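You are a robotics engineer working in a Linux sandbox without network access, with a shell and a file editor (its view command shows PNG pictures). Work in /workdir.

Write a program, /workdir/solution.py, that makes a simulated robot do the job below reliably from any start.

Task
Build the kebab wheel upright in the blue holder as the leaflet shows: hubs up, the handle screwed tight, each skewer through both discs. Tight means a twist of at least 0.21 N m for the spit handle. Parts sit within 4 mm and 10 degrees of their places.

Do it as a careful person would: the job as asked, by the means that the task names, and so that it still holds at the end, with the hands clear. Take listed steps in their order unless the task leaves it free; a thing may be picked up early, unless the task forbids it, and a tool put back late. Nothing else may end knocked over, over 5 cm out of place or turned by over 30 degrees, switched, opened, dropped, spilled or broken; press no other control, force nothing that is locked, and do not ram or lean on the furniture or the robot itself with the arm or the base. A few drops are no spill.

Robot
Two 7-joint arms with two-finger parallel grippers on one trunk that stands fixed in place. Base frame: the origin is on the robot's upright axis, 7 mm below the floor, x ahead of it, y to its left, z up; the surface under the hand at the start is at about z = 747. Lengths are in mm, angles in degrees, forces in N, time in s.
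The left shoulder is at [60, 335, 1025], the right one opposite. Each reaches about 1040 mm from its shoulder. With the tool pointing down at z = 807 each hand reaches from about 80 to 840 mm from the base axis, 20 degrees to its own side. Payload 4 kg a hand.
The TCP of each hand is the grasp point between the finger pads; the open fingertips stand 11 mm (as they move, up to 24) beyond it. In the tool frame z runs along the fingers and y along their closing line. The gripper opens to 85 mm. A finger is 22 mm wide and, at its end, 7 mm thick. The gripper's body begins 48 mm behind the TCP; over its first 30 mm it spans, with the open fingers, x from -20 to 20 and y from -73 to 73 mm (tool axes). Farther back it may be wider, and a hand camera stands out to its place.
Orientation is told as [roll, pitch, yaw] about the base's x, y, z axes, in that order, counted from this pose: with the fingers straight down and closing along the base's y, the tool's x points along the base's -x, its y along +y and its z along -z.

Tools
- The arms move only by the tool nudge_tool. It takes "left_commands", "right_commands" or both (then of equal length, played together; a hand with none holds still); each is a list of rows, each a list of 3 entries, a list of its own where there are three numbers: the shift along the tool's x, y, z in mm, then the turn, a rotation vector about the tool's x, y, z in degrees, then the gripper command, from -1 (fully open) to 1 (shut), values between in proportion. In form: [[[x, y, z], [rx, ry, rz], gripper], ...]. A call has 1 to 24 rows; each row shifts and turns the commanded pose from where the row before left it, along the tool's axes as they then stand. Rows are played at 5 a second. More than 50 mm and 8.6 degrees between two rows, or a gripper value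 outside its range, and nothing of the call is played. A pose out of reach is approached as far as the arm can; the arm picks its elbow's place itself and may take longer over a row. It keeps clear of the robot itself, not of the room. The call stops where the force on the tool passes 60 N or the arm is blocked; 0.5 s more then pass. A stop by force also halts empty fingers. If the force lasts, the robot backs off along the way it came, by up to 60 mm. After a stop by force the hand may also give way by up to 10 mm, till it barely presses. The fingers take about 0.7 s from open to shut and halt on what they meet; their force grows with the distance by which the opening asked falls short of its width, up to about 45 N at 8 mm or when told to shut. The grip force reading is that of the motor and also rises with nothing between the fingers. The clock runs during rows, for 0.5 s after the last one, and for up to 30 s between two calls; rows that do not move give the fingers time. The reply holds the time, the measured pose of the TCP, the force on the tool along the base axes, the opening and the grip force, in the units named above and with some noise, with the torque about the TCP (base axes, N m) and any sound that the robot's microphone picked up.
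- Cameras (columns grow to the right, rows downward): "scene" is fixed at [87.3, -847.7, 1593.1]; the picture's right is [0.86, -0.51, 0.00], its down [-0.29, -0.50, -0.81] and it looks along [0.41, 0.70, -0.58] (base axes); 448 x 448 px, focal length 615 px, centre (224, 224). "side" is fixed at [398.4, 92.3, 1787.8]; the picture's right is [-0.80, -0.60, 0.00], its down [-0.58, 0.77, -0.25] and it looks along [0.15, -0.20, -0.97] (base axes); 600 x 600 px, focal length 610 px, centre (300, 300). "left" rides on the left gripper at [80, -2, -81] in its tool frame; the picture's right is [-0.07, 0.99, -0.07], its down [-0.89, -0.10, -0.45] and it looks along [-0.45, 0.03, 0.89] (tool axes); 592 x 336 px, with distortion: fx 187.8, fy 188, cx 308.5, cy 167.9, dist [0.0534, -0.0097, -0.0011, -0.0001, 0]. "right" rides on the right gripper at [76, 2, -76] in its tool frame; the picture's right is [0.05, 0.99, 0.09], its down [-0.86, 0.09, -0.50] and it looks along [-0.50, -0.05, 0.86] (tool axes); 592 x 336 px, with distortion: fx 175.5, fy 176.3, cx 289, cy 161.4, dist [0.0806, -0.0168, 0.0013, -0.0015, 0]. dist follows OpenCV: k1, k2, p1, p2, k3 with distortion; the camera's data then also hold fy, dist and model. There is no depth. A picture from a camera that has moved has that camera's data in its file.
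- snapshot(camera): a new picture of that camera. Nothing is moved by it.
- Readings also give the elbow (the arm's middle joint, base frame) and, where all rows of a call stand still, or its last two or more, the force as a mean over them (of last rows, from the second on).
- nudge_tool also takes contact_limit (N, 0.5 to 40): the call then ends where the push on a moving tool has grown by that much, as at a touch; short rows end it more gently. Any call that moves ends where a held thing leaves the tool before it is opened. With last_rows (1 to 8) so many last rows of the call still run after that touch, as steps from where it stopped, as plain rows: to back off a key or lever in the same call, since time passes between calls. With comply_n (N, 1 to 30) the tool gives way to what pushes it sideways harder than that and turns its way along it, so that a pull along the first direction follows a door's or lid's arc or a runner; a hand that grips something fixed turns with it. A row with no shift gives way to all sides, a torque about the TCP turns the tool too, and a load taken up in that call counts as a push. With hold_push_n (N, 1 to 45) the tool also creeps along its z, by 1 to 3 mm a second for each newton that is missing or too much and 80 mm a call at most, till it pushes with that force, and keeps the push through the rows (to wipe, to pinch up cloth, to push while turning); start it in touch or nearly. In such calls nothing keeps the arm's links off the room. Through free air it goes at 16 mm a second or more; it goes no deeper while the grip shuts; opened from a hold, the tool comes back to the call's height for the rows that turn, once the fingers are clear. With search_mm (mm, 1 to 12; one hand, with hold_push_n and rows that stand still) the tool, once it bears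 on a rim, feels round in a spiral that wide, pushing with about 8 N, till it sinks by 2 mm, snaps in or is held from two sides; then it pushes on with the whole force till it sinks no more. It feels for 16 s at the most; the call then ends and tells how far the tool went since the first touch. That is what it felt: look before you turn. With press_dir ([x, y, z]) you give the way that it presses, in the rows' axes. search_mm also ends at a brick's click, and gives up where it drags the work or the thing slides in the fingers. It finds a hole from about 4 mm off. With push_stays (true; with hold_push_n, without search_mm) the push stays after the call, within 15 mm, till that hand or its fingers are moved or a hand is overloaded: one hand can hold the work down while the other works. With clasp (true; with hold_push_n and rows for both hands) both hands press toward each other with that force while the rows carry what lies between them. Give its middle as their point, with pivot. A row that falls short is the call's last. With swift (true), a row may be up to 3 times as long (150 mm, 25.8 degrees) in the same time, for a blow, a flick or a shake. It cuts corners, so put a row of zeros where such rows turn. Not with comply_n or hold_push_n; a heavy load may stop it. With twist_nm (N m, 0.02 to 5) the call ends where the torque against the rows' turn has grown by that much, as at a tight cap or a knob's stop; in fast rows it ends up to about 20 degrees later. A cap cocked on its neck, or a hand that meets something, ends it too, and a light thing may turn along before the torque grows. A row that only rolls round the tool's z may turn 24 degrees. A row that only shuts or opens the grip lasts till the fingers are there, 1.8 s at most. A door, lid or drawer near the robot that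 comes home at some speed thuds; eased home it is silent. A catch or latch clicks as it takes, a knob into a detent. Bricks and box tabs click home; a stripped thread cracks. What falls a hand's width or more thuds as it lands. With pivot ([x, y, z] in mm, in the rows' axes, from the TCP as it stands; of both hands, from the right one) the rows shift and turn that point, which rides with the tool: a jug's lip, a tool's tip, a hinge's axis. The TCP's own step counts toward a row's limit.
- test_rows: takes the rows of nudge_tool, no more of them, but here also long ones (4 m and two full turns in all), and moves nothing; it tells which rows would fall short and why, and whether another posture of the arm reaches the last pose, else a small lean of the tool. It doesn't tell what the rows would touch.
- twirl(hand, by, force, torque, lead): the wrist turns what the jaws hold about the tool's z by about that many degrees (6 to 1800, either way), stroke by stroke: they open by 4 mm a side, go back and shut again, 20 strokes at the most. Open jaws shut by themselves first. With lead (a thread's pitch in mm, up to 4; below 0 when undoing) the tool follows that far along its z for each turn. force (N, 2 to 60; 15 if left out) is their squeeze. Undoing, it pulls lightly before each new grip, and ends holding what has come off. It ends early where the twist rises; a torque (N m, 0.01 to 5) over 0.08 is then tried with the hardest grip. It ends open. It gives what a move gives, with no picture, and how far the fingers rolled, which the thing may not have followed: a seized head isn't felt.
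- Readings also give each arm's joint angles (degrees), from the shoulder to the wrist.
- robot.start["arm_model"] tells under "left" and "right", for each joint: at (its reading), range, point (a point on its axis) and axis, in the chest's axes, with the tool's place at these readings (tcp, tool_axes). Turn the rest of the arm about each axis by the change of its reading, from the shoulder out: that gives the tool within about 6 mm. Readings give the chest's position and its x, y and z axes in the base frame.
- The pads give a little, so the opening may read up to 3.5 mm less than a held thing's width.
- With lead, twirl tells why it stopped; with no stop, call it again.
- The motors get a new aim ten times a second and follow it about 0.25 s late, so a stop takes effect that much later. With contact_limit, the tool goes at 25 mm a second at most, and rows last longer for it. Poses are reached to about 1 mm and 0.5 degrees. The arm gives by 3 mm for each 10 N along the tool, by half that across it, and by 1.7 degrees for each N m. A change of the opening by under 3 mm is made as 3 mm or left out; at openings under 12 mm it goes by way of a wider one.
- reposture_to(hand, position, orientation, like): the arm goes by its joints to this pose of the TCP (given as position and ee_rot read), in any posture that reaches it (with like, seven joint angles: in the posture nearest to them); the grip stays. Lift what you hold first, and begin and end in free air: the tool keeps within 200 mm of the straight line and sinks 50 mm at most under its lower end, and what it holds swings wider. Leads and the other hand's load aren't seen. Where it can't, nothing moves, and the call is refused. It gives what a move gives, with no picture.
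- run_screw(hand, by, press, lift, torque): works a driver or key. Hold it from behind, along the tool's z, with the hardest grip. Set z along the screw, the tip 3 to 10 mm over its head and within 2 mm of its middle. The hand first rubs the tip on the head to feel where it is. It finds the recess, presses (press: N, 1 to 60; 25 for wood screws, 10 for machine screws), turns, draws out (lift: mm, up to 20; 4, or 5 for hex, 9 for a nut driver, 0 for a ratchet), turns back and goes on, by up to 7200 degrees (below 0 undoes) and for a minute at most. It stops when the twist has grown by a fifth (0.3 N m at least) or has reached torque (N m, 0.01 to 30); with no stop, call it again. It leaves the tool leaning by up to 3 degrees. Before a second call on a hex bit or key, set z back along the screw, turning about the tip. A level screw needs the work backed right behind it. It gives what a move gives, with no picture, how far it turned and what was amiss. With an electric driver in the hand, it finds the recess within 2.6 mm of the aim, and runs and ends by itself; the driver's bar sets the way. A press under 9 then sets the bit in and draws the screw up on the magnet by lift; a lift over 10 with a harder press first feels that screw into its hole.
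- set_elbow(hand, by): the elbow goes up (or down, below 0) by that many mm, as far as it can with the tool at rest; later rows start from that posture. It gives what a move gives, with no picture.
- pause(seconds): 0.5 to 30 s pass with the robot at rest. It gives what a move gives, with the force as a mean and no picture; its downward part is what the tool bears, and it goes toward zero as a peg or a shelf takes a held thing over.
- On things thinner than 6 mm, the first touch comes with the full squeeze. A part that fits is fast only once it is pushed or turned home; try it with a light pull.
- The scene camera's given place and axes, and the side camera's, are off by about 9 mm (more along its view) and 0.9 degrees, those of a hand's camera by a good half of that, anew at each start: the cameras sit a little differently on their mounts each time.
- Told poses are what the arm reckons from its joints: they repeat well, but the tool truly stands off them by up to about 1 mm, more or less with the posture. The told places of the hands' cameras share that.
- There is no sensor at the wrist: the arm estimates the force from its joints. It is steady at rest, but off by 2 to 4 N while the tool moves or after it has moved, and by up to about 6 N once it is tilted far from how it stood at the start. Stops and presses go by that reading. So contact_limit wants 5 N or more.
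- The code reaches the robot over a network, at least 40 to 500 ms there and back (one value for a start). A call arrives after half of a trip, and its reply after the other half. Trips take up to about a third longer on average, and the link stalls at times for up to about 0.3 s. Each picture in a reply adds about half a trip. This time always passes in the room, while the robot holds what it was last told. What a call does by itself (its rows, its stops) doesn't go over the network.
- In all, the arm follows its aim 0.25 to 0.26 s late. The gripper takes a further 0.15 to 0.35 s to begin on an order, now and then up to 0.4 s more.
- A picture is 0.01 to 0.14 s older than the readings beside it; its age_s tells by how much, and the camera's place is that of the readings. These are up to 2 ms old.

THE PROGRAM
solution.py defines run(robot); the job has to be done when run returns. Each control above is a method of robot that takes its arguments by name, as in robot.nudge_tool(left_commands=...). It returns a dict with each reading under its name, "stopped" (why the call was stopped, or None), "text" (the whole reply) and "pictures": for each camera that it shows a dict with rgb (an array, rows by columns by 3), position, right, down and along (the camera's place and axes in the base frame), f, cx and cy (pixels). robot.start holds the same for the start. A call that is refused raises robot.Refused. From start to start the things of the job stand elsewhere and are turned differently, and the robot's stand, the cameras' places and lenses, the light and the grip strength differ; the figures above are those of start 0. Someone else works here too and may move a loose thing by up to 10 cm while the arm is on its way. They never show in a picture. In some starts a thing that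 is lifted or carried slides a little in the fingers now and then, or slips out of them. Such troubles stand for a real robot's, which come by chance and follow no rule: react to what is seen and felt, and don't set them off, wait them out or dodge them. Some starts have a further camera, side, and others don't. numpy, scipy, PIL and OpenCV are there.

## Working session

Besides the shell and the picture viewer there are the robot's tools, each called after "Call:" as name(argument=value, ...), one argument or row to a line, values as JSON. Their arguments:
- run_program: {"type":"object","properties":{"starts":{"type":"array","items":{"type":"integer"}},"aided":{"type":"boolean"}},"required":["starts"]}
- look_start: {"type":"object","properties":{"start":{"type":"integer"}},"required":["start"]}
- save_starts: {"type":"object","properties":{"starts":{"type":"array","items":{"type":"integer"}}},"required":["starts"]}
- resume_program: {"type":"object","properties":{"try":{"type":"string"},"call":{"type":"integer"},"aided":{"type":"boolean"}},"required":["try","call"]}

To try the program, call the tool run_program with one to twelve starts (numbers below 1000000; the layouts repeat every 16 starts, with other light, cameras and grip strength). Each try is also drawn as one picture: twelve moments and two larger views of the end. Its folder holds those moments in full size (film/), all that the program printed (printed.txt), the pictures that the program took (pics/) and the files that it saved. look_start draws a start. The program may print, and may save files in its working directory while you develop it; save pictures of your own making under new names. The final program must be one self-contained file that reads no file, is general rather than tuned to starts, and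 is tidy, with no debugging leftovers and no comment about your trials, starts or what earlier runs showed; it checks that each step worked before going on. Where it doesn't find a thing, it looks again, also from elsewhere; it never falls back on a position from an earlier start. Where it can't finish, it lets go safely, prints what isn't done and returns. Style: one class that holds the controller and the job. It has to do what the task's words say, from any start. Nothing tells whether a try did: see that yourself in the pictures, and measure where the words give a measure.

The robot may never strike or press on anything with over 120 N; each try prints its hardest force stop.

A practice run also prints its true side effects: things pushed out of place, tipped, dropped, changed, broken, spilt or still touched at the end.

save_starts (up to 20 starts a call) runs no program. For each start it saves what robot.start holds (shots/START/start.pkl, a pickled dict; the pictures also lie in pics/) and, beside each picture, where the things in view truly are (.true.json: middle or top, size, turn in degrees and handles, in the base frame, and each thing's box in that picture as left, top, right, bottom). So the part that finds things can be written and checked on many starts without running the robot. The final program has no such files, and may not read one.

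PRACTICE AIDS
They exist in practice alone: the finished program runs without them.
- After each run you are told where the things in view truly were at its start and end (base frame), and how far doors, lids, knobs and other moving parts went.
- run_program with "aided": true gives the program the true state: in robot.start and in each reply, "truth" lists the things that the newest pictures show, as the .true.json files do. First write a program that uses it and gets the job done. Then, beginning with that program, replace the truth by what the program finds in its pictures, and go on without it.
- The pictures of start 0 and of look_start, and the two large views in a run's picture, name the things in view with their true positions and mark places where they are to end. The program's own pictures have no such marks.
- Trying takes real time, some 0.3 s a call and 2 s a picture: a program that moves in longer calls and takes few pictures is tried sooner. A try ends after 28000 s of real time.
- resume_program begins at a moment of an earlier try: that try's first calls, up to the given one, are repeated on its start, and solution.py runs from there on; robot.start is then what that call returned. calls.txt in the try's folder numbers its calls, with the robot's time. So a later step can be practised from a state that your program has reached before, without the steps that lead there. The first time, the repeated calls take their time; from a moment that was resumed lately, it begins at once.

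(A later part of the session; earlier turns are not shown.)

```bash
cd /workdir; cat src/e_ctrl.py src/f_find.py
```

```text
# ---------------------------------------------------------------- the controller and the job

BENCH_GUESS = 742.0
LEFT_WALL = 545.0
HEADROOM, BLIND_HEADROOM = 85.0, 225.0
TIGHT, WELL_TIGHT = 0.21, 0.31
MOST_STEPS, MOST_SETBACKS = 50, 9
WORKSPACE = (220, -450), (940, 450)
BENCH_TOP = (150, -650), (1000, 600)
BEYOND_RACK = (-130, -300, 20), (330, -70, 31)
SURVEY = [(430, 250, 280, 0), (560, 60, 260, 90), (680, 200, 260, 180), (650, 260, 260, 270)]
SURVEY_OFFSETS = [(0, 0, 0), (-60, 50, 30), (-30, -70, 50)]


class Trouble(Exception):
    """A step did not go as planned."""


class NoWay(Trouble):
    """No free way was found; nothing has moved."""


class KebabWheel:
    outlooks = outlooks()

    def __init__(self, robot):
        self.robot = robot
        self.reading = robot.start
        x, _, z = self.reading["chest axes"]
        chest = frame(self.reading["chest position"], z, x)
        self.arms = [Record(name=name, side=side, links=linkage(robot.start["arm_model"][name], chest),
                            opening=FULLY_OPEN, load=None) for name, side in (("left", 1), ("right", -1))]
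        for arm in self.arms:
            picture = robot.start["pictures"][arm.name]
            arm.told_mount = inv(self.tool(arm)) @ told_place(picture)
            arm.mount = Record(pose=arm.told_mount, hand=arm.name)
            arm.lens, arm.size = lens(picture), np.array(picture["rgb"].shape[1::-1])
            arm.home = shift([470, arm.side * 370, BENCH_GUESS + 330]) @ leaning(180 + arm.side * 35, 0)
        self.bench = BENCH_GUESS
        self.headroom = BLIND_HEADROOM
        self.things = []
        self.holder = self.rod = self.sleeve = self.handle = None
        self.discs, self.skewers, self.parts = [], [], []
        self.bore_known = self.inspected = False
        self.twist = 0.0
        self.setbacks = 0
        self.chance = np.random.default_rng(0)

    # ------------------------------------------------------------ readings

    def tool(self, arm):
        pose = shift(self.reading[arm.name + "_position"])
        pose[:3, :3] = Rotation.from_euler("xyz", self.reading[arm.name + "_ee_rot"], degrees=True).as_matrix()
        return pose @ turn(Y * 180)

    def joints(self, arm):
        return np.array(self.reading[arm.name + "_joint angles"], float)

    def width(self, arm):
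        return float(np.clip(self.reading[arm.name + "_gripper_width"], 0, FULLY_OPEN))

    def other(self, arm):
        return self.arms[arm is self.arms[0]]

    def look(self, *arms):
        """Views from these hands' cameras, with both hands at rest."""
        stances = {arm.name: Record(pose=self.tool(arm), opening=round(self.width(arm)), hand=None)
                   for arm in self.arms}
        return [view_of(self.robot.snapshot(camera=arm.name)["pictures"][arm.name], arm, stances) for arm in arms]

    # ------------------------------------------------------------ moving

    def limbs(self, arm, joints):
        """Balls along the upper arm and the forearm."""
        points = forward(arm.links, joints)[1]
        line = np.vstack([np.linspace(points[1], points[3], 7)[2:], np.linspace(points[3], points[5], 8)[1:]])
        return np.column_stack([line, np.full(len(line), 56.0)])

    def balls(self, arm, opening=None):
        """Balls that cover the hand, in its tool frame: empty at that opening, or else as it is, with its load."""
        balls = gripper(round(opening or arm.opening or self.width(arm))).balls
        if opening is None and arm.load:
            balls = np.vstack([balls, *carried([arm.load.pose], arm.load.kind.balls)])
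        return balls

    def resting(self, ignore):
        return [thing for thing in self.things if not thing.hand and thing not in ignore]

    def hand(self, arm):
        """The gripper and what it holds, as things in the room."""
        tool = self.tool(arm)
        return [Record(kind=gripper(round(self.width(arm))), pose=tool)] \
            + ([Record(kind=arm.load.kind, pose=tool @ arm.load.pose)] if arm.load else [])

    def room(self, arm, balls, ignore=(), extra=()):
        """For sets of balls, the gap to the things and the other arm, and the gap to the bench."""
        other = self.other(arm)
        gaps = [clearance(balls, [*self.resting(ignore), *extra]), clearance(balls, self.hand(other)) - 14,
                (LEFT_WALL - balls[..., 1] - balls[..., 3]).min(-1)]
        bulk = balls[:, balls[0, :, 3] > 3.5]
        for limb in self.limbs(other, self.joints(other)):
            gaps.append((norm(bulk[..., :3] - limb[:3], axis=-1) - bulk[..., 3]).min(-1) - limb[3] - 14)
        return np.min(gaps, 0), (balls[..., 2] - balls[..., 3]).min(-1) - self.bench

    def costs(self, arm, chains, opening=None, need=1.0, above=1.0, **scene):
        """How awkward and how tight each chain of tool poses is; infinite where it can't be done.

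        After setbacks the costs are blurred, so that other ways get their turn.
        """
        balls = self.balls(arm, opening)
        lows = (chains[..., 2, :3] @ balls[:, :3].T + chains[..., 2, 3:] - balls[:, 3]).min((1, 2))
        costs = np.where(lows < self.bench + above, np.inf, strain(arm.links, chains).max(1))
        able = np.flatnonzero(np.isfinite(costs))
        for batch in np.array_split(able, len(able) // 50 + 1) if len(able) else ():
            gaps = self.room(arm, carried(chains[batch].reshape(-1, 4, 4), balls), **scene)[0]
            gaps = gaps.reshape(len(batch), -1).min(1)
            costs[batch] += np.where(gaps < need, np.inf, 20 / np.clip(gaps, 1, 25))
        return costs + self.setbacks * self.chance.random(len(costs))

    def passable(self, arm, start, joints, path, then=()):
        """The joint angles along a path if the arm can follow it and keeps its distance, less so near the ends."""
        poses = np.array([start, *through([start, *path], stride=13, swing=4)])
        steps, rates = np.arange(len(poses)), (0.6 / (1 + self.setbacks), 4)
        for gaps, want, rate in zip(self.room(arm, carried(poses, self.balls(arm))), (14, self.headroom), rates):
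            if (gaps < np.minimum(want, np.minimum(gaps[0] + rate * steps, gaps[-1] + rate * steps[::-1])) - 2).any():
                return None
        angles = postures(arm.links, joints, [*path, *then])
        if angles and np.min(self.room(arm, np.array([self.limbs(arm, q) for q in angles[::-2]]))) > 0:
            return angles
        return None

    def route(self, arm, chain, detours=0):
        """A free path to the start of a chain of poses: straight, over what is in the way, or by random stations."""
        stations = [([self.tool(arm)], self.joints(arm))]
        for attempt in range(detours + 1):
            if attempt:
                before, joints = stations[self.chance.integers(len(stations))]
                station = within_reach(arm.links, shift(self.chance.normal([-20, 0, 30], 60)) @ before[-1]
                                       @ turn(self.chance.normal(0, [25, 25, 50])))
                path = glide(before[-1], station)
                angles = np.isfinite(self.costs(arm, station[None, None], need=14, above=self.headroom)[0]) \
                    and self.passable(arm, before[-1], joints, path)
                if not angles:
                    continue
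                stations.append((before + path, angles[-1]))
            before, joints = stations[-1]
            for rise, long_way in itertools.product(range(0, 351, 150 if attempt else 50),
                                                    windings(arm.links, joints, chain)):
                path = arch(arm.links, before[-1], chain[0], rise, long_way)
                if self.passable(arm, before[-1], joints, path, through(chain)):
                    return before[1:] + path
        return None

    def play(self, arm, path, rest=2, **options):
        """Plays the poses as rows and waits so many rows more. Returns why it stopped early, if it did."""
        grip = float(1 - 2 * arm.opening / FULLY_OPEN)
        poses = [self.tool(arm), *path]
        poses += poses[-1:] * rest
        steps = [inv(a) @ b for a, b in zip(poses, poses[1:])]
        rows = [[step[:3, 3].round(3).tolist(), turn_of(step).round(4).tolist(), grip] for step in steps]
        for first in range(0, len(rows), 24):
            self.reading = self.robot.nudge_tool(**{arm.name + "_commands": rows[first:first + 24]}, **options)
            if arm.load and self.width(arm) < arm.load.width - 8:
                raise self.lose(self.unload(arm), "slipped out of the fingers")
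            if self.reading["stopped"]:
                return self.reading["stopped"]
            if "out of reach" in self.reading["text"]:
                raise Trouble(f"the {arm.name} hand fell short of its way")
        return None

    def follow(self, arm, path, **options):
        stop = self.play(arm, path, **options)
        if stop:
            raise Trouble(stop)

    def settle(self, arm, goal, tolerance=0.6, tries=3):
        """Takes up what is left of the way to a goal close by."""
        for _ in range(tries):
            error = inv(self.tool(arm)) @ goal
            if norm(error[:3, 3]) < tolerance and norm(turn_of(error)) < tolerance / 2:
                return
            self.follow(arm, glide(self.tool(arm), goal, stride=6, swing=2))

    def go(self, arm, chains, costs=(0,), most=25):
        """Goes to the start of the cheapest chain of poses that has a free way, and returns its index."""
        order = [index for index in np.argsort(costs)[:most] if np.isfinite(costs[index])]
        for index, detours in [(index, 0) for index in order] + [(index, 80) for index in order[:4]]:
            path = self.route(arm, chains[index], detours)
            if path:
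                self.follow(arm, path)
                return index
        raise NoWay(f"the {arm.name} hand has no free way")

    def set_opening(self, arm, opening):
        arm.opening = float(np.clip(opening, 0, FULLY_OPEN))
        self.play(arm, [], rest=2)

    def park(self, arm):
        """Takes the empty hand home and opens it, and unwinds the arm if it has wound itself up."""
        if norm(self.tool(arm)[:3, 3] - arm.home[:3, 3]) > 15:
            self.go(arm, [[arm.home]])
        if abs(self.joints(arm) - EASY_POSTURE).max() > 35:
            with suppress(self.robot.Refused):
                self.reading = self.robot.reposture_to(hand=arm.name, position=self.reading[arm.name + "_position"],
                                                       orientation=self.reading[arm.name + "_ee_rot"], like=EASY_POSTURE)
        if arm.opening < FULLY_OPEN:
            self.set_opening(arm, FULLY_OPEN)

    def park_both(self):
        for arm in sorted(self.arms, key=lambda arm: -self.tool(arm)[2, 3]):
            with suppress(NoWay):
                self.park(arm)
        for arm in self.arms:
            self.park(arm)

    # ------------------------------------------------------------ finding things

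    def overview(self, offset):
        """Views of the whole bench from above, with both cameras turned all ways."""
        views = []
        self.park_both()
        for arm in self.arms:
            for x, y, height, roll in SURVEY:
                goal = shift(np.add([x, arm.side * y, self.bench + height], offset)) @ leaning(180 + arm.side * roll, 0)
                chains = np.array([[within_reach(arm.links, shift(Z * rise) @ goal)] for rise in (0, 50)])
                with suppress(NoWay):
                    self.go(arm, chains, self.costs(arm, chains, need=15) + [0, 100])
                    views += self.look(arm)
            self.park(arm)
        return views

    def calibrate(self, views):
        """Finds the holder, and from it and the hands' own finger pads where the cameras truly sit."""
        pads = [Record(kind=OPEN_PADS, pose=np.eye(4), hand=arm.name) for arm in self.arms]
        for arm, pad in zip(self.arms, pads):
            offsets = grid(*[range(-15, 16)] * 2, range(-30, 31, 2)) @ arm.mount.pose[:3, :3].T
            (_, seen), = snap([view for view in views if view.hand == arm.name], pad, [], [pad.pose], offsets)
            arm.mount.pose = inv(seen) @ arm.mount.pose
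        before = [arm.mount.pose for arm in self.arms]
        for holder in proposals(views, HOLDER, *WORKSPACE, self.bench, 4):
            unknowns = [loosely(holder, 10, [0, 0, 5])] + [loosely(arm.mount, 2, 0.5) for arm in self.arms]
            fit(views, [holder, *pads], [], unknowns, (12, 8, 5, 3, 2))
            if agreement(views, holder, []) > 0.35:
                self.holder, self.things, self.bench = holder, [holder], holder.pose[2, 3]
                return pads, unknowns
            for arm, mount in zip(self.arms, before):
                arm.mount.pose = mount
        raise Trouble("the holder is not to be seen")

    def find(self, views, model, count=1):
        """So many things of a kind as they are laid out, or trouble."""
        found = []
        for thing in proposals(views, model, *WORKSPACE, self.bench, 2 * count + 4):
            fit(views, [thing], self.things, [loosely(thing, [3, 3, 0.3], [0, 0, 5], middle(thing))], (4, 3, 2, 2))
            found.append((agreement(views, thing, self.things), thing.pose))
        things = [Record(kind=model, pose=pose, hand=None, views=views, place=None, haunts=[])
                  for clearness, pose in distinct(model, found, count, 50) if clearness > 0.27]
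        if len(things) < count:
            raise Trouble(f"the {model.name} is not to be seen")
        self.things += things
        return things

    def take_stock(self, views):
        """Finds all the things of the job in the views."""
        pads, unknowns = self.calibrate(views)
        self.find(views, LEAFLET)
        rack, = self.find(views, RACK)
        rack.kind = BLOCK
        self.skewers = [Record(kind=SKEWER, pose=rack.pose @ shift(slot), hand=None, views=views, place=None, haunts=[])
                        for slot in SLOTS]
        self.things += self.skewers
        self.discs = sorted(self.find(views, DISC, 2), key=lambda disc: norm(middle(disc) - middle(self.holder)))
        self.sleeve, = self.find(views, SLEEVE)
        unknowns += [loosely(thing, 3, [0, 0, 3]) for thing in self.discs] + [loosely(self.sleeve, 3, 0)]
        fit(views, [self.holder, *pads, *self.discs, self.sleeve], self.things, unknowns)
        self.bench = np.mean([thing.pose[2, 3] for thing in (self.holder, *self.discs)])
        self.rod, = self.find(views, ROD)
        self.handle, = self.find(views, HANDLE)
        for model, part in (PEG, self.sleeve), (CRADLE, self.rod):
            pose = shift([*middle(part)[:2], self.bench]) @ turn(Z * heading(part.pose[:, 2]))
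            self.things.append(Record(kind=model, pose=pose, hand=None))
        for cloud in patches(views, CLUTTER, self.things, *(rack.pose[:3, 3] + BEYOND_RACK), 0.5, 35, 20):
            self.things.append(Record(kind=CLUTTER, pose=shift([*cloud.mean(0)[:2], self.bench]), hand=None))
        for skewer in self.skewers:
            self.measure(skewer, [])
        self.parts = [self.rod, self.discs[0], self.sleeve, self.discs[1], self.handle, *self.skewers]

    def survey(self):
        views = []
        for offset in SURVEY_OFFSETS:
            views += self.overview(offset)
            try:
                self.take_stock(views)
                return
            except Trouble as trouble:
                self.things, missing = [], trouble
        raise missing

    def measure(self, part, views):
        """Refines where a part rests, and returns how clearly the new views show it there."""
        twist = [1.5, 1.5, 0] if upright(part.pose) and not part.kind.period else [0, 0, 4]
        unknowns = [loosely(part, [2, 2, 1], twist, middle(part)), *unsteady(part.views[-9:])]
        part.views = part.views[-9:] + views
        fit(part.views, [part], self.things, unknowns, (5, 4, 3, 2, 2))
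        return agreement(views, part, self.things)

    def in_the_way(self, arm, ignore):
        """What may block the view of the arm's camera."""
        return [(thing.kind.solids, thing.pose, 2) for thing in self.resting(ignore) + self.hand(self.other(arm))]

    def vantages(self, arm, spots, dislike, extra, ignore):
        """Poses from which the hand's camera sees the spots, and their costs; dislike rates directions to it."""
        poses, aims = self.outlooks
        centre, poses = np.mean(spots, 0), poses.copy()
        poses[:, :3, 3] = centre - np.einsum("nij,nj->ni", poses[:, :3, :3], moved(arm.mount.pose, aims))
        eyes = poses @ arm.mount.pose
        seen = np.einsum("nki,nij->nkj", spots - eyes[:, None, :3, 3], eyes[:, :3, :3])
        offside = abs(seen[..., :2] / np.maximum(seen[..., 2:], 1) - [0, -0.12]) / [0.85, 0.5]
        costs = strain(arm.links, poses) + dislike(unit(eyes[:, :3, 3] - centre)) + aims[:, 2] / 40 \
            + 2 * offside.max((1, 2)) ** 6 + norm(turn_of(poses @ inv(self.tool(arm))), axis=1) / 150
        best = np.argsort(costs + 100 * (poses[:, 2, 3] < self.bench + HEADROOM))[:4000]
        rough = self.room(arm, carried(poses[best], gripper(FULLY_OPEN).balls[7::25]), extra=extra)[0]
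        best = best[np.argsort(rough < 15, kind="stable")[:400]]
        poses, eyes, blockers = poses[best], eyes[best], self.in_the_way(arm, ignore)
        costs = costs[best] + self.costs(arm, poses[:, None], FULLY_OPEN, need=15, above=HEADROOM - 5, extra=extra)
        for index in np.flatnonzero(np.isfinite(costs)):
            costs[index] += 15 * hidden(eyes[index, :3, 3], spots, blockers).mean()
        return poses, costs

    def watch(self, arms, spots, dislike, extra=(), ignore=()):
        """Brings one of these hands' cameras to where it has a good view of the spots, and returns that arm."""
        choices = {arm: self.vantages(arm, np.array(spots), dislike, extra, ignore) for arm in arms}
        arm = min(arms, key=lambda arm: choices[arm][1].min())
        self.go(arm, choices[arm][0][:, None], choices[arm][1], 60)
        return arm

    def examine(self, spots, parts, count=2):
        """Close views of the spots, which lie in these parts, from several sides."""
        views, centre = [], spots.mean(0)

        def dislike(rays):
            return sum(10 * (rays @ unit(camera(view)[:3, 3] - centre)) ** 2 for view in views) \
                + ((rays[:, 2] - 0.65) / 0.25) ** 2

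        for _ in range(count):
            arm = self.watch(self.arms, spots, dislike, ignore=parts)
            views += self.look(arm)
            self.park(arm)
        return views

    def find_bore(self):
        """Looks at the handle's free ends to learn which one has the bore."""
        handle, shades = self.handle, []
        for _ in range(2):
            handle.pose = end_over_end(handle)
            if not upright(handle.pose):
                slant = unit(0.8 * Z - handle.pose[:3, 2])
                arm = self.watch(self.arms, moved(handle.pose, ring(6, -1, 4)), lambda rays: 25 * (1 - rays @ slant),
                                 ignore=[handle])
                if self.measure(handle, self.look(arm)) < CLEAR:
                    raise self.lose(handle, "is no longer where it was")
                self.park(arm)
            shades.append(0.3 if upright(handle.pose) else bore_shade(handle.views, handle, self.things))
        if max(shades) < 0.25:
            raise Trouble("the handle's bore is not to be seen")
        if shades[0] > shades[1]:
            handle.pose = end_over_end(handle)
        self.bore_known = True

    def lose(self, part, why):
        """Forgets where the part is, and returns the trouble to raise."""
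        self.things.remove(part)
        part.place, self.headroom = None, BLIND_HEADROOM
        self.bore_known &= part is not self.handle
        return Trouble(f"the {part.kind.name} {why}")

    def plausible(self, part, pose):
        """Whether the part could rest so: on the bench or on a known thing, and not where a twin of it is."""
        heart = part.kind.spots.mean(0)
        height = moved(pose, part.kind.points)[:, 2].min() - self.bench
        gap = clearance(carried([pose], part.kind.balls), self.things)[0]
        return height > -2.5 and min(height, gap) < 8 and (gap > -6 or upright(pose)) and all(
            norm(moved(pose - twin.pose, heart)) > 10 for twin in self.things if twin.kind is part.kind)

    def weigh(self, views, part, poses):
        """Fits a lost part from each pose, freely and flat on the bench, and returns the best plausible results."""
        flat = [laid_flat(part.kind, pose, self.bench) for pose in poses]
        found = refit(views, part, self.things, poses, lambda part: loosely(part, 3, 5, middle(part))) \
            + refit(views, part, self.things, flat, lambda part: loosely(part, [3, 3, 0], [0, 0, 5], middle(part)))
        return distinct(part.kind, [result for result in found if self.plausible(part, result[1])], 3, 30)

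    def clues(self, views, part, low, high):
        """Where the views suggest a lost part: where it came from or was going to, or on patches of its colour."""
        poses = []
        for place in part.haunts:
            offsets = grid([-2, 0, 2], [-2, 0, 2], np.arange(-8, place.travel + 3, 2))
            poses.append(snap(views, part, self.things, [seat_of(place)], offsets)[0][1])
        for cloud in patches(views, part.kind, self.things, [*low, self.bench + 3], [*high, self.bench + 240]):
            nearest = best_views(views, cloud.mean(0), 5)
            poses += home_in(nearest, part, poses_on(nearest, part.kind, cloud, self.chance), (12, 12, 6, 3),
                             self.chance)[:2]
        return [pose for _, pose in self.weigh(views, part, poses)]

    def confirm(self, part, pose):
        """Has a close look at whether the part lies there, and measures it if so."""
        part.pose, self.headroom = pose, HEADROOM
        stand_in = Record(kind=part.kind, pose=pose, hand=None)
        self.things.append(stand_in)
        try:
            part.views = self.examine(moved(pose, part.kind.spots), [stand_in])
        finally:
            self.things.remove(stand_in)
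        poses = home_in(part.views, part, [pose, end_over_end(part)], (10, 5, 2), self.chance)
        for clearness, part.pose in self.weigh(part.views, part, [pose, *poses[:5]])[:1]:
            if clearness > 0.3:
                self.things.append(part)
                return True
        self.headroom = BLIND_HEADROOM
        return False

    def refind(self, part):
        """Looks for a part that has been moved or has fallen: round where it was last, then all over the bench."""
        last, views = middle(part)[:2], []
        for offset, reach in zip(SURVEY_OFFSETS, (170, 350, 600)):
            views += self.overview(offset)
            corners = np.clip([last - reach, last + reach], *BENCH_TOP)
            if any(self.confirm(part, pose) for pose in self.clues(views, part, *corners)):
                if part is self.sleeve and part.pose[2, 2] < 0:
                    part.pose = end_over_end(part)
                part.place = next((place for place in part.haunts if place.targets and sits(part, place)), None)
                return
        raise Trouble(f"the {part.kind.name} is not to be found")
```

```bash
cd /workdir; cat src/g_hand.py src/h_job.py src/z_run.py
```

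```text
    # ------------------------------------------------------------ following parts by sight

    def leeway(self, thing):
        """How far a thing may be off since it was last seen, as an unknown for fit."""
        if thing.hand:
            return loosely(thing, [3, 0.7, 3], [2, 4, 2], thing.pinch)
        if thing is self.holder:
            return loosely(thing, 0.7, 0)
        if thing is self.rod:
            return loosely(thing, [0.7, 0.7, 1], 1, moved(thing.pose, Z * 20))
        return loosely(thing, [2, 2, 1], [1, 1, 5 if thing.kind is DISC else 0.3], middle(thing))

    def track(self, views, thing):
        """Follows a thing that may have slid in the fingers, rolled or swung. Returns whether it has."""
        steps, before = np.arange(-27, 28, 1.5), thing.pose
        (stayed, _), = refit(views, thing, self.things, [before], self.leeway)
        found = [(max(stayed + 0.04, 0.3), before)]
        if thing.hand or stayed < 0.42:
            axis, pivot = (Y, thing.pinch) if thing.hand else (Z, middle(thing))
            offsets = grid(*([0] if along else steps for along in axis))
            rivals = snap(views, thing, self.things, [turn(axis * swing, pivot) @ before for swing in steps], offsets,
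                          count=5)
            rivals = refit(views, thing, self.things, [pose for _, pose in rivals], self.leeway)
            found += [(clearness, pose) for clearness, pose in rivals if not thing.hand or pinched(thing, pose)]
        (_, thing.pose), = distinct(thing.kind, found, 1, 0)
        return thing.pose is not before

    def sight(self, arm, targets):
        """Measures the targets and the held part, if any, with both cameras, as far as they are clearly seen."""
        views = self.look(arm, self.other(arm))
        fitted, unknowns = [], unsteady(views[1:])
        for thing in targets + [arm.load] * bool(arm.load):
            if thing.hand or thing.kind in (DISC, HANDLE) or not upright(thing.pose):
                self.track(views, thing)
            fitted.append(thing)
            unknowns.append(self.leeway(thing))
            fit(views, fitted, self.things, unknowns, (4, 3, 2, 2))
        for thing, unknown in zip(fitted, unknowns[1:]):
            if agreement(views, thing, self.things) < BY_CHANCE:
                thing.pose = unknown.start
        return views

    # ------------------------------------------------------------ picking up

    def placing_costs(self, part, place, choices=None):
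        """For each choice of arm and hold that will do, how hard it is to put the part in the place."""
        table = {}
        for arm, way in itertools.product(self.arms, HOLDS[part.kind]) if choices is None else choices:
            chains = lower_to(seat_of(place) @ way.poses, place.travel)
            costs = self.costs(arm, chains, way.width + LET_GO, ignore=[part])
            for index in np.argsort(costs)[:6]:
                if np.isfinite(costs[index]) and windings(arm.links, self.joints(arm), chains[index]):
                    table[arm, way] = way.dislike + costs[index]
                    break
        return table

    def threaded(self, part, pose):
        """How far the part, in a pose, has to be drawn along its axis to come free of what it stands in."""
        if not upright(pose) or pose[2, 3] + part.kind.length < self.bench + 70:
            return 0
        lifts = np.arange(0, 250, 5)
        balls = carried([pose @ shift(Z * lift) for lift in lifts], part.kind.balls)
        return lifts[np.argmax(clearance(balls, [thing for thing in self.things if thing is not part]) > 6)]

    def grasps(self, part, pose, placing, extra=()):
        """The grasps by which the part can be taken from a pose and placed, the best first."""
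        origin, options = anywhere(pose, self.threaded(part, pose)), []
        for (arm, way), onward in placing.items():
            costs = self.costs(arm, reach_for(origin, way.poses), way.width + part.kind.slack,
                               ignore=[part], extra=extra)
            options += [Record(cost=cost + onward, arm=arm, way=way, pose=grasp, width=way.width, origin=origin)
                        for cost, grasp in zip(costs, way.poses) if np.isfinite(cost)]
        return sorted(options, key=lambda option: option.cost)

    def hardship(self, *how):
        return min([grasp.cost for grasp in self.grasps(*how)], default=np.inf)

    def approach(self, part, placing):
        """Brings a hand in front of the part for the best grasp that has a free way, and returns that grasp."""
        for grasp in self.grasps(part, part.pose, placing)[:30]:
            arm = grasp.arm
            arm.opening = grasp.width + part.kind.slack
            path = self.route(arm, reach_for(grasp.origin, grasp.pose))
            if path:
                self.set_opening(arm, arm.opening)
                self.follow(arm, path)
                return grasp
            arm.opening = FULLY_OPEN
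        return None

    def take(self, part, grasp, place):
        """Looks at the part once more, grips it and lifts it clear, to go to a place."""
        arm, views = grasp.arm, self.look(grasp.arm)
        if not grasp.origin.travel and self.track(views, part):
            part.views = []
        if self.measure(part, views) < CLEAR or not sits(part, grasp.origin, 6):
            raise self.lose(part, "is no longer where it was")
        part.haunts = [anywhere(part.pose, grasp.origin.travel), place]
        start, near, grasping, lifted = reach_for(part.haunts[0], grasp.pose)
        self.follow(arm, through([self.tool(arm), start, near @ shift(-Z * 10)], stride=10), rest=0)
        self.play(arm, glide(self.tool(arm), grasping, stride=5), contact_limit=10)
        if norm(self.tool(arm)[:3, 3] - grasping[:3, 3]) < 4:
            self.set_opening(arm, 0)
        if abs(self.width(arm) - grasp.width) > 4:
            self.set_opening(arm, grasp.width + part.kind.slack)
            self.follow(arm, glide(self.tool(arm), start, stride=8))
            raise self.lose(part, "was not between the fingers")
        part.pose, part.hand, arm.load = inv(self.tool(arm)) @ part.pose, arm.name, part
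        part.width, part.pinch = grasp.width, Z * (fingertip(grasp.width) - 7)
        part.pose = shift(-Y * moved(part.pose @ grasp.pose, part.pinch)[1]) @ part.pose
        self.follow(arm, glide(self.tool(arm), lifted, stride=8), contact_limit=18)
        if not grasp.origin.travel:
            ways = [Z, -lifted[:3, 2]] + [toward(azimuth, 15) for azimuth in range(0, 360, 45)]
            exits = np.array([[shift(way * length) @ lifted for length in (10, 20, 30, 40)] for way in ways])
            costs = self.costs(arm, exits)
            if np.isfinite(costs.min()):
                self.follow(arm, list(exits[np.argmin(costs - 2 * np.dot(ways, Z))]))

    def free_spots(self, part):
        """Poses in which to leave the part on the bench, well clear of all else; a disc is to end with its hub up."""
        attitudes = [TOPPLING_DISC] if part.kind is DISC and part.pose[2, 2] < 0 else part.kind.attitudes
        rests = [pose for rest in attitudes for pose in turned(rest, 1 if upright(rest) else 360, 45)]
        spots = grid(range(360, 641, 40), range(-60, 341, 40), [self.bench])
        others, poses = [thing for thing in self.things + self.future_wheel() if thing is not part], []
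        for rest in rests:
            balls = carried([shift(spot) @ rest for spot in spots], part.kind.balls[::4] + [0, 0, 0, 55])
            costs = norm(spots - middle(part), axis=1) + abs(spots[:, 0] - 500) - 8 * clearance(balls, others)
            poses += [shift(spot) @ rest for spot in spots[np.argsort(costs)[:3]]]
        return poses

    def shift_aside(self, part, placing):
        """Puts the part down where it can be taken as it has to be held."""
        wheel, ways = self.future_wheel(), HOLDS[part.kind] + LOOSE_HOLDS[part.kind]
        grasps = self.grasps(part, part.pose, {(arm, way): way.dislike for arm in self.arms for way in ways})
        choices = [*dict.fromkeys((grasp.arm, grasp.way) for grasp in grasps)][:16]

        def dislike(pose):
            return self.hardship(part, pose, placing, wheel) \
                + min(strain(arm.links, pose @ way.poses).min() for arm, way in choices)

        for pose in sorted(self.free_spots(part) if choices else [], key=dislike)[:15]:
            grasp = self.approach(part, self.placing_costs(part, anywhere(pose), choices))
            if grasp:
                self.take(part, grasp, anywhere(pose))
                self.put(grasp.arm, anywhere(pose))
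                return
        raise Trouble(f"no hand can take the {part.kind.name}")

    def install(self, part, place):
        """Takes the part in a hold that suits the place, if need be after moving it, and puts it there."""
        for _ in range(3):
            placing = self.placing_costs(part, place)
            if not placing:
                break
            grasp = self.approach(part, placing)
            if grasp:
                self.take(part, grasp, place)
                self.put(grasp.arm, place)
                return
            self.shift_aside(part, placing)
            self.park_both()
        raise Trouble(f"no hand can bring the {part.kind.name} to its place")

    # ------------------------------------------------------------ putting in place

    def unload(self, arm):
        part = arm.load
        part.pose, part.hand, part.views, arm.load = self.tool(arm) @ part.pose, None, [], None
        return part

    def let_go(self, arm):
        self.set_opening(arm, self.unload(arm).width + LET_GO)
        with suppress(Trouble):
            self.follow(arm, glide(self.tool(arm), self.tool(arm) @ shift(-Z * 45), stride=9))

    def bring(self, arm, place):
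        """Holds the part over its place, with the other hand's camera looking on from the side."""
        part, seat = arm.load, seat_of(place)
        spots = seat[:3, 3] + np.outer([10, place.travel + 2, place.travel + 12, place.travel + 45], Z)
        chains = lower_to(spun(seat, part.kind) @ inv(part.pose), place.travel)
        eyes, blockers = (chains[:, 0] @ arm.mount.pose)[:, :3, 3], self.in_the_way(arm, place.targets)
        costs = self.costs(arm, chains, part.width + LET_GO, need=-2, above=-2)
        index = self.go(arm, chains, costs + [hidden(eye, spots[1:], blockers).sum() for eye in eyes])
        if place.travel:
            own = unit((eyes[index] - seat[:3, 3])[:2])
            way_down = [Record(kind=gripper(round(part.width + LET_GO)), pose=pose) for pose in chains[index]]
            self.watch([self.other(arm)], spots,
                       lambda rays: 10 * (unit(rays[:, :2]) @ own) ** 2 + ((rays[:, 2] - 0.45) / 0.2) ** 2,
                       way_down, [self.rod])

    def over(self, arm, place):
        """The held part's nearest pose on its seat, the way up from there, and how far up that way the part is."""
        held = self.tool(arm) @ arm.load.pose
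        seat = matching(seat_of(place), held, arm.load.kind)
        up = seat[:3, 2] if place.travel else Z
        return seat, up, (held - seat)[:3, 3] @ up

    def line_up(self, arm, place, dither):
        """Brings the held part by sight to just above where it enters its place."""
        part, level = arm.load, place.travel + 7
        for attempt in range(5):
            self.sight(arm, place.targets)
            seat, up, height = self.over(arm, place)
            aligned = seat @ dither @ inv(part.pose)
            error = inv(self.tool(arm) @ part.pose) @ shift(up * height) @ seat @ dither
            if abs(height - level) < 4 and norm(error[:3, 3]) < 1.2 + attempt / 4 and norm(turn_of(error)[:2]) < 2:
                break
            self.settle(arm, shift(up * max(height, level)) @ aligned, 1.2, 1)
            self.play(arm, glide(self.tool(arm), shift(up * level) @ aligned, stride=6), contact_limit=9)
        self.settle(arm, shift(up * (level - 3)) @ aligned)

    def lower(self, arm, place, push):
        """Lowers the held part till it meets so much force, and returns how far it then is from its seat."""
        _, up, height = self.over(arm, place)
        levels = [height]
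        while levels[-1] > -6:
            levels.append(levels[-1] - (7 if 12 < levels[-1] < place.travel - 8 else 2.5))
        touched = self.play(arm, [shift(up * (level - height)) @ self.tool(arm) for level in levels[1:]],
                            contact_limit=push)
        if not touched or abs(self.over(arm, place)[2]) > SEATED:
            self.sight(arm, place.targets)
        return self.over(arm, place)[2]

    def insert(self, arm, place):
        """Lowers the held part onto its seat; where it catches, it is drawn back and offered a little differently."""
        for attempt, spin in enumerate((0, 0, 4, -4, 12, -12)):
            aside = toward(self.chance.uniform(0, 360)) * attempt / 2
            self.line_up(arm, place, shift(aside) @ turn(Z * spin * bool(arm.load.kind in (ROD, DISC))))
            for push in 9, 12, 15:
                height = self.lower(arm, place, push + attempt)
                if height < SEATED + 2 * (not place.travel):
                    return
                if height > place.travel - 4:
                    break
            above = shift(self.over(arm, place)[1] * max(place.travel + 7 - height, 7)) @ self.tool(arm)
            self.follow(arm, glide(self.tool(arm), above, stride=6), contact_limit=25)
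        raise Trouble(f"the {arm.load.kind.name} doesn't go into its place")

    def put(self, arm, place):
        """Puts the held part in the place, lets go, and checks that it stays."""
        part = arm.load
        self.bring(arm, place)
        self.insert(arm, place)
        self.let_go(arm)
        part.pose = seat_of(place)
        part.views = self.sight(arm, [*place.targets, part])
        if agreement(part.views, part, self.things) < 0.2 or place.targets and not sits(part, place):
            raise self.lose(part, "is not seen in its place")
        part.place = place if place.targets else None

    # ------------------------------------------------------------ screwing the handle

    def stroke(self, grasping, angle, step=7.5):
        """The path on which the hand, from its grasp, screws the handle down by an angle."""
        axis, centre = self.discs[1].pose[:3, 2], moved(grasping, SCREW_PINCH)
        return [shift(-axis * PITCH * part / 360) @ turn(-axis * part, centre) @ grasping
                for part in np.arange(0, angle + 1, step)]

    def reach_handle(self):
        """Brings a hand over the handle on its stud. Returns the arm, its grasp on two flats and its stroke."""
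        handle, options = self.handle, []
        standing = frame(seat_of(handle.place)[:3, 3], self.discs[1].pose[:3, 2], handle.pose[:3, 0])
        for arm, tilt, angle in itertools.product(self.arms, range(-30, 41, 10), (180, 135, 90, 45)):
            grasps = spun(standing, HANDLE) @ shift(Z * 27) @ leaning(0, tilt) @ shift(-SCREW_PINCH)
            chains = np.array([[shift(Z * 45) @ grasp, *self.stroke(grasp, angle + 15, 15)] for grasp in grasps])
            costs = self.costs(arm, chains, SCREW_OPENING, ignore=[handle, self.rod])
            options += [(cost + abs(tilt) / 5 + 500 / angle, arm, chain, angle) for cost, chain in zip(costs, chains)]
        for cost, arm, chain, angle in sorted(options, key=lambda option: option[0]):
            path = np.isfinite(cost) and self.route(arm, chain)
            if path:
                self.set_opening(arm, SCREW_OPENING)
                self.follow(arm, path)
                self.watch([self.other(arm)], moved(standing, grid([0], [0], [-25, 0, 25])),
                           lambda rays: ((rays[:, 2] - 0.3) / 0.15) ** 2,
                           [Record(kind=gripper(FULLY_OPEN), pose=pose) for pose in chain], self.things)
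                return arm, chain[1], angle
        raise Trouble("no hand can turn the handle")

    def grip_handle(self, arm, grasp):
        """Grips the handle where it is seen, and returns the gap that is left under it."""
        handle, disc = self.handle, self.discs[1]
        self.sight(arm, [disc, handle])
        gap = np.clip((inv(disc.pose) @ handle.pose)[2, 3] - DISC.length, 0, THREAD)
        handle.pose = frame(moved(disc.pose, Z * (DISC.length + gap)), disc.pose[:3, 2], handle.pose[:3, 0])
        grasping = shift(moved(handle.pose, Z * 27) - moved(grasp, SCREW_PINCH)) @ grasp
        self.settle(arm, grasping, 0.8, 2)
        self.set_opening(arm, 0)
        if abs(self.width(arm) - HANDLE.width) > 5:
            self.set_opening(arm, SCREW_OPENING)
            raise self.lose(handle, "is not on its stud")
        return gap

    def torque(self, arm):
        """The torque that the hand feels against screwing the handle down."""
        return self.discs[1].pose[:3, 2] @ self.reading[arm.name + "_wrist_torque"]

    def tighten(self, arm, enough):
        """Turns on by one flat in small steps, or till the torque is enough. Returns the greatest steady torque."""
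        felt, steady = [], 0.0
        for pose in self.stroke(self.tool(arm), HANDLE.period, 3)[1:]:
            self.follow(arm, glide(self.tool(arm), pose))
            felt.append(self.torque(arm))
            steady = max(steady, sum(felt[-4:]) / 4)
            if steady > enough:
                break
        return steady

    def screw_handle(self):
        """Runs the handle down its thread stroke by stroke, then tightens it.

        The twist counts only as far as it is felt both while turning and as the fingers let go of it.
        """
        arm, grasp, angle = self.reach_handle()
        idle, wanted, snug = [], WELL_TIGHT, False
        for turned_so_far in range(0, 14 * 360, angle):
            gap, twist = self.grip_handle(arm, grasp), 0.0
            path = self.stroke(self.tool(arm), angle)
            if snug:
                twist = self.tighten(arm, np.mean(idle) + wanted) - np.mean(idle)
                snug = twist > 0.75 * TIGHT
            elif self.play(arm, path, twist_nm=WELL_TIGHT) or turned_so_far > 360 * THREAD / PITCH:
                snug = gap < 2
            end, loaded = self.tool(arm), self.torque(arm)
            self.handle.pose = end @ inv(path[0]) @ self.handle.pose
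            self.set_opening(arm, SCREW_OPENING)
            idle.append(self.torque(arm))
            self.twist = min(twist, loaded - idle[-1]) * (twist > wanted)
            if self.twist > TIGHT:
                break
            if twist and snug:
                wanted -= (wanted - TIGHT) / 4
            back = path[norm(turn_of(path @ inv(end)), axis=1).argmin()::-1]
            self.follow(arm, through([self.tool(arm), *back], swing=8.4))
        self.follow(arm, glide(self.tool(arm), self.tool(arm) @ shift(-Z * 45), stride=9))
        if gap > 2:
            raise Trouble("the handle doesn't screw down")
        self.handle.place = atop(self.discs[1], DISC.length, 0)

    # ------------------------------------------------------------ the job

    def future_wheel(self):
        return [Record(kind=model, pose=self.holder.pose @ shift(Z * (SOCKET_FLOOR + height)))
                for model, height in ((ROD, 0), (DISC, COLLAR_TOP), (DISC, SLEEVE_TOP))]

    def fit_rod(self):
        """Stands the rod in the holder, having moved aside what could not be taken once the wheel stands."""
        wheel = self.future_wheel()
        for part, height in (self.handle, SLEEVE_TOP + DISC.length + THREAD), (self.discs[1], SLEEVE_TOP):
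            placing = self.placing_costs(part, atop(wheel[0], height, ROD.length - height))
            if self.hardship(part, part.pose, placing, wheel) > 15 + 2 * self.setbacks and self.setbacks < 4:
                self.shift_aside(part, placing)
                self.park_both()
        self.install(self.rod, atop(self.holder, SOCKET_FLOOR, SOCKET_MOUTH - SOCKET_FLOOR))

    def fit_skewer(self):
        """Threads a fallen skewer where it goes best, or else one into the hardest of the free holes."""
        loose = [skewer for skewer in self.skewers if not skewer.place]
        taken = [skewer.place.hole for skewer in self.skewers if skewer.place]
        holes = [Record(base=self.discs[1], hole=hole, travel=SKEWER_SHAFT, targets=self.discs)
                 for hole in range(6) if hole not in taken]
        tables = {hole: self.placing_costs(loose[0], hole) for hole in holes}
        skewer = next((skewer for skewer in loose if not upright(skewer.pose)), None)
        if skewer:
            hole = min(holes, key=lambda hole: (self.hardship(skewer, skewer.pose, tables[hole]), -len(tables[hole])))
        else:
            hole = max(holes, key=lambda hole: min(tables[hole].values(), default=0))
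            skewer = min(loose, key=lambda skewer: self.hardship(skewer, skewer.pose, tables[hole]))
        self.install(skewer, hole)

    def inspect(self):
        """Looks the finished wheel over from three sides."""
        views = self.examine(moved(self.holder.pose, lathe((46, 70), (46, 240), sides=6)), self.parts, 3)
        fit(views, self.parts, self.things, unsteady(views), (6, 4, 3, 2))
        for part in self.parts[1:]:
            part.pose = matching(seat_of(part.place), part.pose, part.kind)
            if part.kind is DISC:
                self.track(views, part)
            fit(views, [part], self.things, [self.leeway(part)], (4, 3, 2, 2))
            if agreement(views, part, self.things) < 0.2 or not sits(part, part.place, 6):
                if part in self.skewers:
                    raise self.lose(part, "is not seen in its place")
                raise Trouble(f"the {part.kind.name} is not seen in its place")
        self.inspected = True

    def to_do(self):
        """The steps that are left, in the leaflet's order, by name."""
        if not self.parts:
            return {"find the parts and build the wheel": self.survey}
        steps = {} if self.rod.place else {"stand the rod in the holder": self.fit_rod}
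        for name, part, place in (
                ("lower disc", self.discs[0], atop(self.rod, COLLAR_TOP, ROD.length - COLLAR_TOP)),
                ("sleeve", self.sleeve, atop(self.rod, HUB_TOP, ROD.length - HUB_TOP)),
                ("upper disc", self.discs[1], atop(self.sleeve, SLEEVE.length, ROD.length - SLEEVE_TOP)),
                ("handle", self.handle, atop(self.discs[1], DISC.length + THREAD, THREAD))):
            if not part.place:
                steps[f"put on the {name}"] = partial(self.install, part, place)
        if not self.handle.place or self.handle.place.travel:
            steps["screw the handle tight"] = self.screw_handle
        loose = sum(not skewer.place for skewer in self.skewers)
        if loose:
            steps[f"thread {loose} of the skewers"] = self.fit_skewer
        if not self.inspected:
            steps["check the wheel"] = self.inspect
        return steps

    def get_ready(self):
        """Gets both hands empty and out of the way, and finds again what has been lost."""
        for arm in self.arms:
            if arm.load:
                self.park(self.other(arm))
                self.put(arm, arm.load.haunts[self.setbacks % 2])
        self.park_both()
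        for part in self.parts:
            if part not in self.things:
                self.refind(part)
            elif part.place and self.setbacks > 1:
                part.pose = matching(seat_of(part.place), part.pose, part.kind)
        if self.parts:
            self.headroom = HEADROOM
            if not self.bore_known:
                self.find_bore()

    def stand_back(self):
        """Lowers what is still held till it rests, lets go, and takes the hands away."""
        for arm in self.arms:
            if arm.load:
                drop = self.bench - self.tool(arm)[2, 3]
                with suppress(Trouble):
                    self.play(arm, glide(self.tool(arm), shift(Z * drop) @ self.tool(arm), stride=5), contact_limit=7)
            if arm.load:
                self.let_go(arm)
        for arm in self.arms * 2:
            with suppress(Trouble):
                self.park(arm)

    def build(self):
        for _ in range(MOST_STEPS):
            if not self.to_do() or self.setbacks == MOST_SETBACKS:
                break
            try:
                self.get_ready()
                next(iter(self.to_do().values()))()
                self.setbacks = 0
            except (Trouble, self.robot.Refused) as trouble:
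                print(f"Setback: {trouble}")
                self.setbacks += 1
        self.stand_back()
        left = [*self.to_do()] + (["make sure that the handle is tight"] if self.twist < TIGHT else [])
        print("Not done: " + "; ".join(left) if left else f"The wheel is built; its handle took {self.twist:.2f} N m.")


def run(robot):
    KebabWheel(robot).build()
```

```bash
cd /workdir; ls /tmp/bash_jobs.1000/13ce4104a9be/; ps aux | grep python | head; cat dev/t16.py; wc -l /tmp/a.txt /tmp/b.txt; head -50 /tmp/a.txt | cut -c1-150; echo; head -50 /tmp/b.txt | cut -c1-150
```

```text
pid
rc
stderr
stdout
waiter
agent    26945  0.0  0.0   4320  2652 ?        S    09:38   0:00 grep python
"""refind benchmark on aided runs"""
exec(open('/workdir/dev/log.py').read())
import re
for run in sys.argv[1].split(','):
    L=Log(run);lines=open(L.dir+'/diag.txt').read().split('\n')
    seen=set()
    for i,l in enumerate(lines):
        if '> refind' not in l and '> confirm' not in l: continue
        n=int(l.split()[0]);job=L.job(n);lost=[p for p in job.parts if p not in job.things]
        part=lost[0];confirm='confirm' in l
        ns=[k for k in L.shots if k>n][:2 if confirm else 8];views=[L.view(job,k) for k in ns]
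        T=[t for v in views for t in v.truth or [] if t['name']==part.kind.name and all(norm(middle(o)-t['centre'])>8 for o in job.things if o.kind is part.kind)]
        if not T: continue
        t=T[0];err=lambda p:moved(p,Z*part.kind.length/2)-t['centre'];t0=time.time()
        if (confirm,tuple(t['centre'])) in seen: continue
        if confirm:
            pose=next((s.pose for s in L.job(ns[0]-1).things[-1:]))
            if norm(err(pose))>30: continue
            poses = home_in(views, part, [pose, end_over_end(Record(kind=part.kind,pose=pose))], (10, 5, 2), job.chance)
            r=job.weigh(views,part,[pose,*poses[:5]])[:1]
            print('    close',[(round(float(c),2),err(p).round(1).tolist(),round(angle_between(p[:3,2],Z))) for c,p in r],t['tilt'],flush=True)
        else:
            last=middle(part)[:2];w=job.weigh;res=[]
            job.weigh=lambda *a:res.extend(w(*a)) or res
            job.clues(views,part,*np.clip([last-170,last+170],*BENCH_TOP))
            print(run,n,part.kind.name.split()[-1],[(round(float(c),2),round(norm(err(p)))) for c,p in res],'far'*int(abs(np.array(t['centre'][:2])-last).max()>170),flush=True)
        seen.add((confirm,tuple(t['centre'])))
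  32 /tmp/a.txt
  32 /tmp/b.txt
  64 total
024_start1 34 handle [(0.53, 1), (0.53, 1), (0.06, 74)] 
    close [(0.59, [-1.0, 0.6, -0.7], 90)] 90
024_start1 107 rod [(0.47, 2), (0.39, 36), (0.12, 139)] 
    close [(0.5, [-0.5, -0.5, 0.0], 90)] 90
024_start1 229 sleeve [(0.25, 1), (0.25, 4), (0.21, 259)] 
024_start3 66 rod [(0.59, 1), (0.19, 216), (0.06, 160)] 
    close [(0.6, [-0.5, -0.2, 1.1], 93)] 93
024_start3 172 sleeve [(0.56, 1), (0.56, 1), (0.2, 153)] 
    close [(0.58, [-0.1, -0.7, -0.2], 90)] 90
024_start3 215 sleeve [(0.43, 1), (0.43, 1), (0.26, 36)] 
024_start6 72 rod [(0.56, 2), (0.18, 16), (0.02, 203)] 
    close [(0.51, [-0.4, -1.0, -1.5], 97)] 97
024_start6 174 sleeve [(0.64, 1), (0.64, 1), (0.21, 206)] 
    close [(0.69, [-0.2, -0.3, -0.4], 178)] 2
024_start6 217 sleeve [(0.67, 1), (0.67, 1), (0.19, 224)] 
    close [(0.68, [0.2, -0.1, -0.7], 2)] 2
021_start0 46 handle [(0.58, 0), (0.55, 1), (0.14, 15)] 
    close [(0.5, [-0.6, 0.5, -0.1], 90)] 90
021_start0 95 handle [(0.55, 1), (0.53, 1), (0.19, 197)] 
    close [(0.39, [0.6, 1.1, 1.2], 91)] 90
021_start0 145 handle [(0.65, 1), (0.64, 1), (0.15, 9)] 
    close [(0.46, [0.5, 0.1, -0.3], 179)] 180
021_start0 243 disc [(0.08, 314), (0.08, 254), (0.03, 266)] far
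    close [(0.59, [0.1, 0.9, -0.2], 14)] 15
021_start0 324 disc [(0.55, 2), (0.07, 267), (0.03, 276)] 
    close [(0.54, [0.9, 0.7, -0.4], 0)] 0
021_start27 76 disc [(0.67, 1), (0.17, 34), (0.16, 68)] 
    close [(0.59, [0.2, 0.3, 0.5], 8)] 8
021_start27 113 disc [(0.67, 1), (0.14, 62), (0.08, 173)] 
    close [(0.62, [0.6, 0.6, 0.6], 8)] 8
021_start27 153 disc [(0.65, 1), (0.07, 188), (0.0, 198)] 
    close [(0.6, [0.1, 0.6, -0.5], 180)] 180

024_start8 68 rod [(0.51, 1), (0.06, 158), (0.01, 108)] 
    close [(0.54, [0.3, 0.8, -0.2], 92)] 92
024_start8 174 sleeve [(0.36, 2), (0.36, 2), (0.21, 246)] 
    close [(0.54, [-0.2, 0.1, 0.3], 90)] 90
024_start8 216 sleeve [(0.49, 0), (0.49, 0), (0.24, 259)] 
    close [(0.48, [-0.0, -0.0, 0.2], 89)] 90
024_start13 42 rod [(0.55, 1), (0.03, 35), (-0.03, 202)] 
    close [(0.51, [-0.2, -0.2, -0.3], 84)] 84
024_start13 150 sleeve [(0.24, 7), (0.23, 7), (0.11, 342)] 
    close [(0.47, [-0.4, -0.2, -0.7], 90)] 90
024_start13 190 sleeve [(0.26, 7), (0.26, 7), (0.12, 133)] 
    close [(0.21, [-3.9, 2.7, -0.7], 90)] 90
024_start15 45 rod [(0.49, 1), (0.14, 113), (0.1, 82)] 
    close [(0.43, [-0.2, -0.8, 1.6], 82)] 82
024_start15 169 sleeve [(0.39, 1), (0.39, 1), (0.16, 279)] 
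    close [(0.27, [-0.8, -1.4, 0.8], 90)] 90
021_start12 45 handle [(0.58, 1), (0.56, 1), (0.15, 11)] 
    close [(0.55, [0.5, -0.9, 1.1], 90)] 90
021_start12 97 handle [(0.52, 1), (0.52, 1), (0.15, 213)] 
    close [(0.24, [0.1, -1.4, 2.0], 90)] 90
021_start12 148 handle [(0.52, 1), (0.51, 1), (0.13, 74)] 
    close [(0.49, [1.0, 0.4, 0.2], 89)] 90
021_start12 244 disc [(0.55, 2), (0.08, 243)] 
    close [(0.63, [0.7, -0.8, -0.0], 0)] 0
021_start12 282 disc [(0.57, 1), (0.12, 192), (0.03, 201)] 
    close [(0.59, [0.0, -0.1, 0.2], 0)] 0
021_start12 324 disc [(0.57, 2), (0.1, 29), (0.04, 189)] 
    close [(0.56, [0.4, -0.6, -0.0], 0)] 0
021_start12 430 disc [(0.59, 2), (0.07, 284), (0.03, 338)] 
    close [(0.53, [-0.3, -0.6, -0.3], 0)] 0
021_start12 471 disc [(0.59, 2), (0.07, 279), (0.04, 351)] 
    close [(0.59, [0.4, -0.8, 0.2], 0)] 0
```

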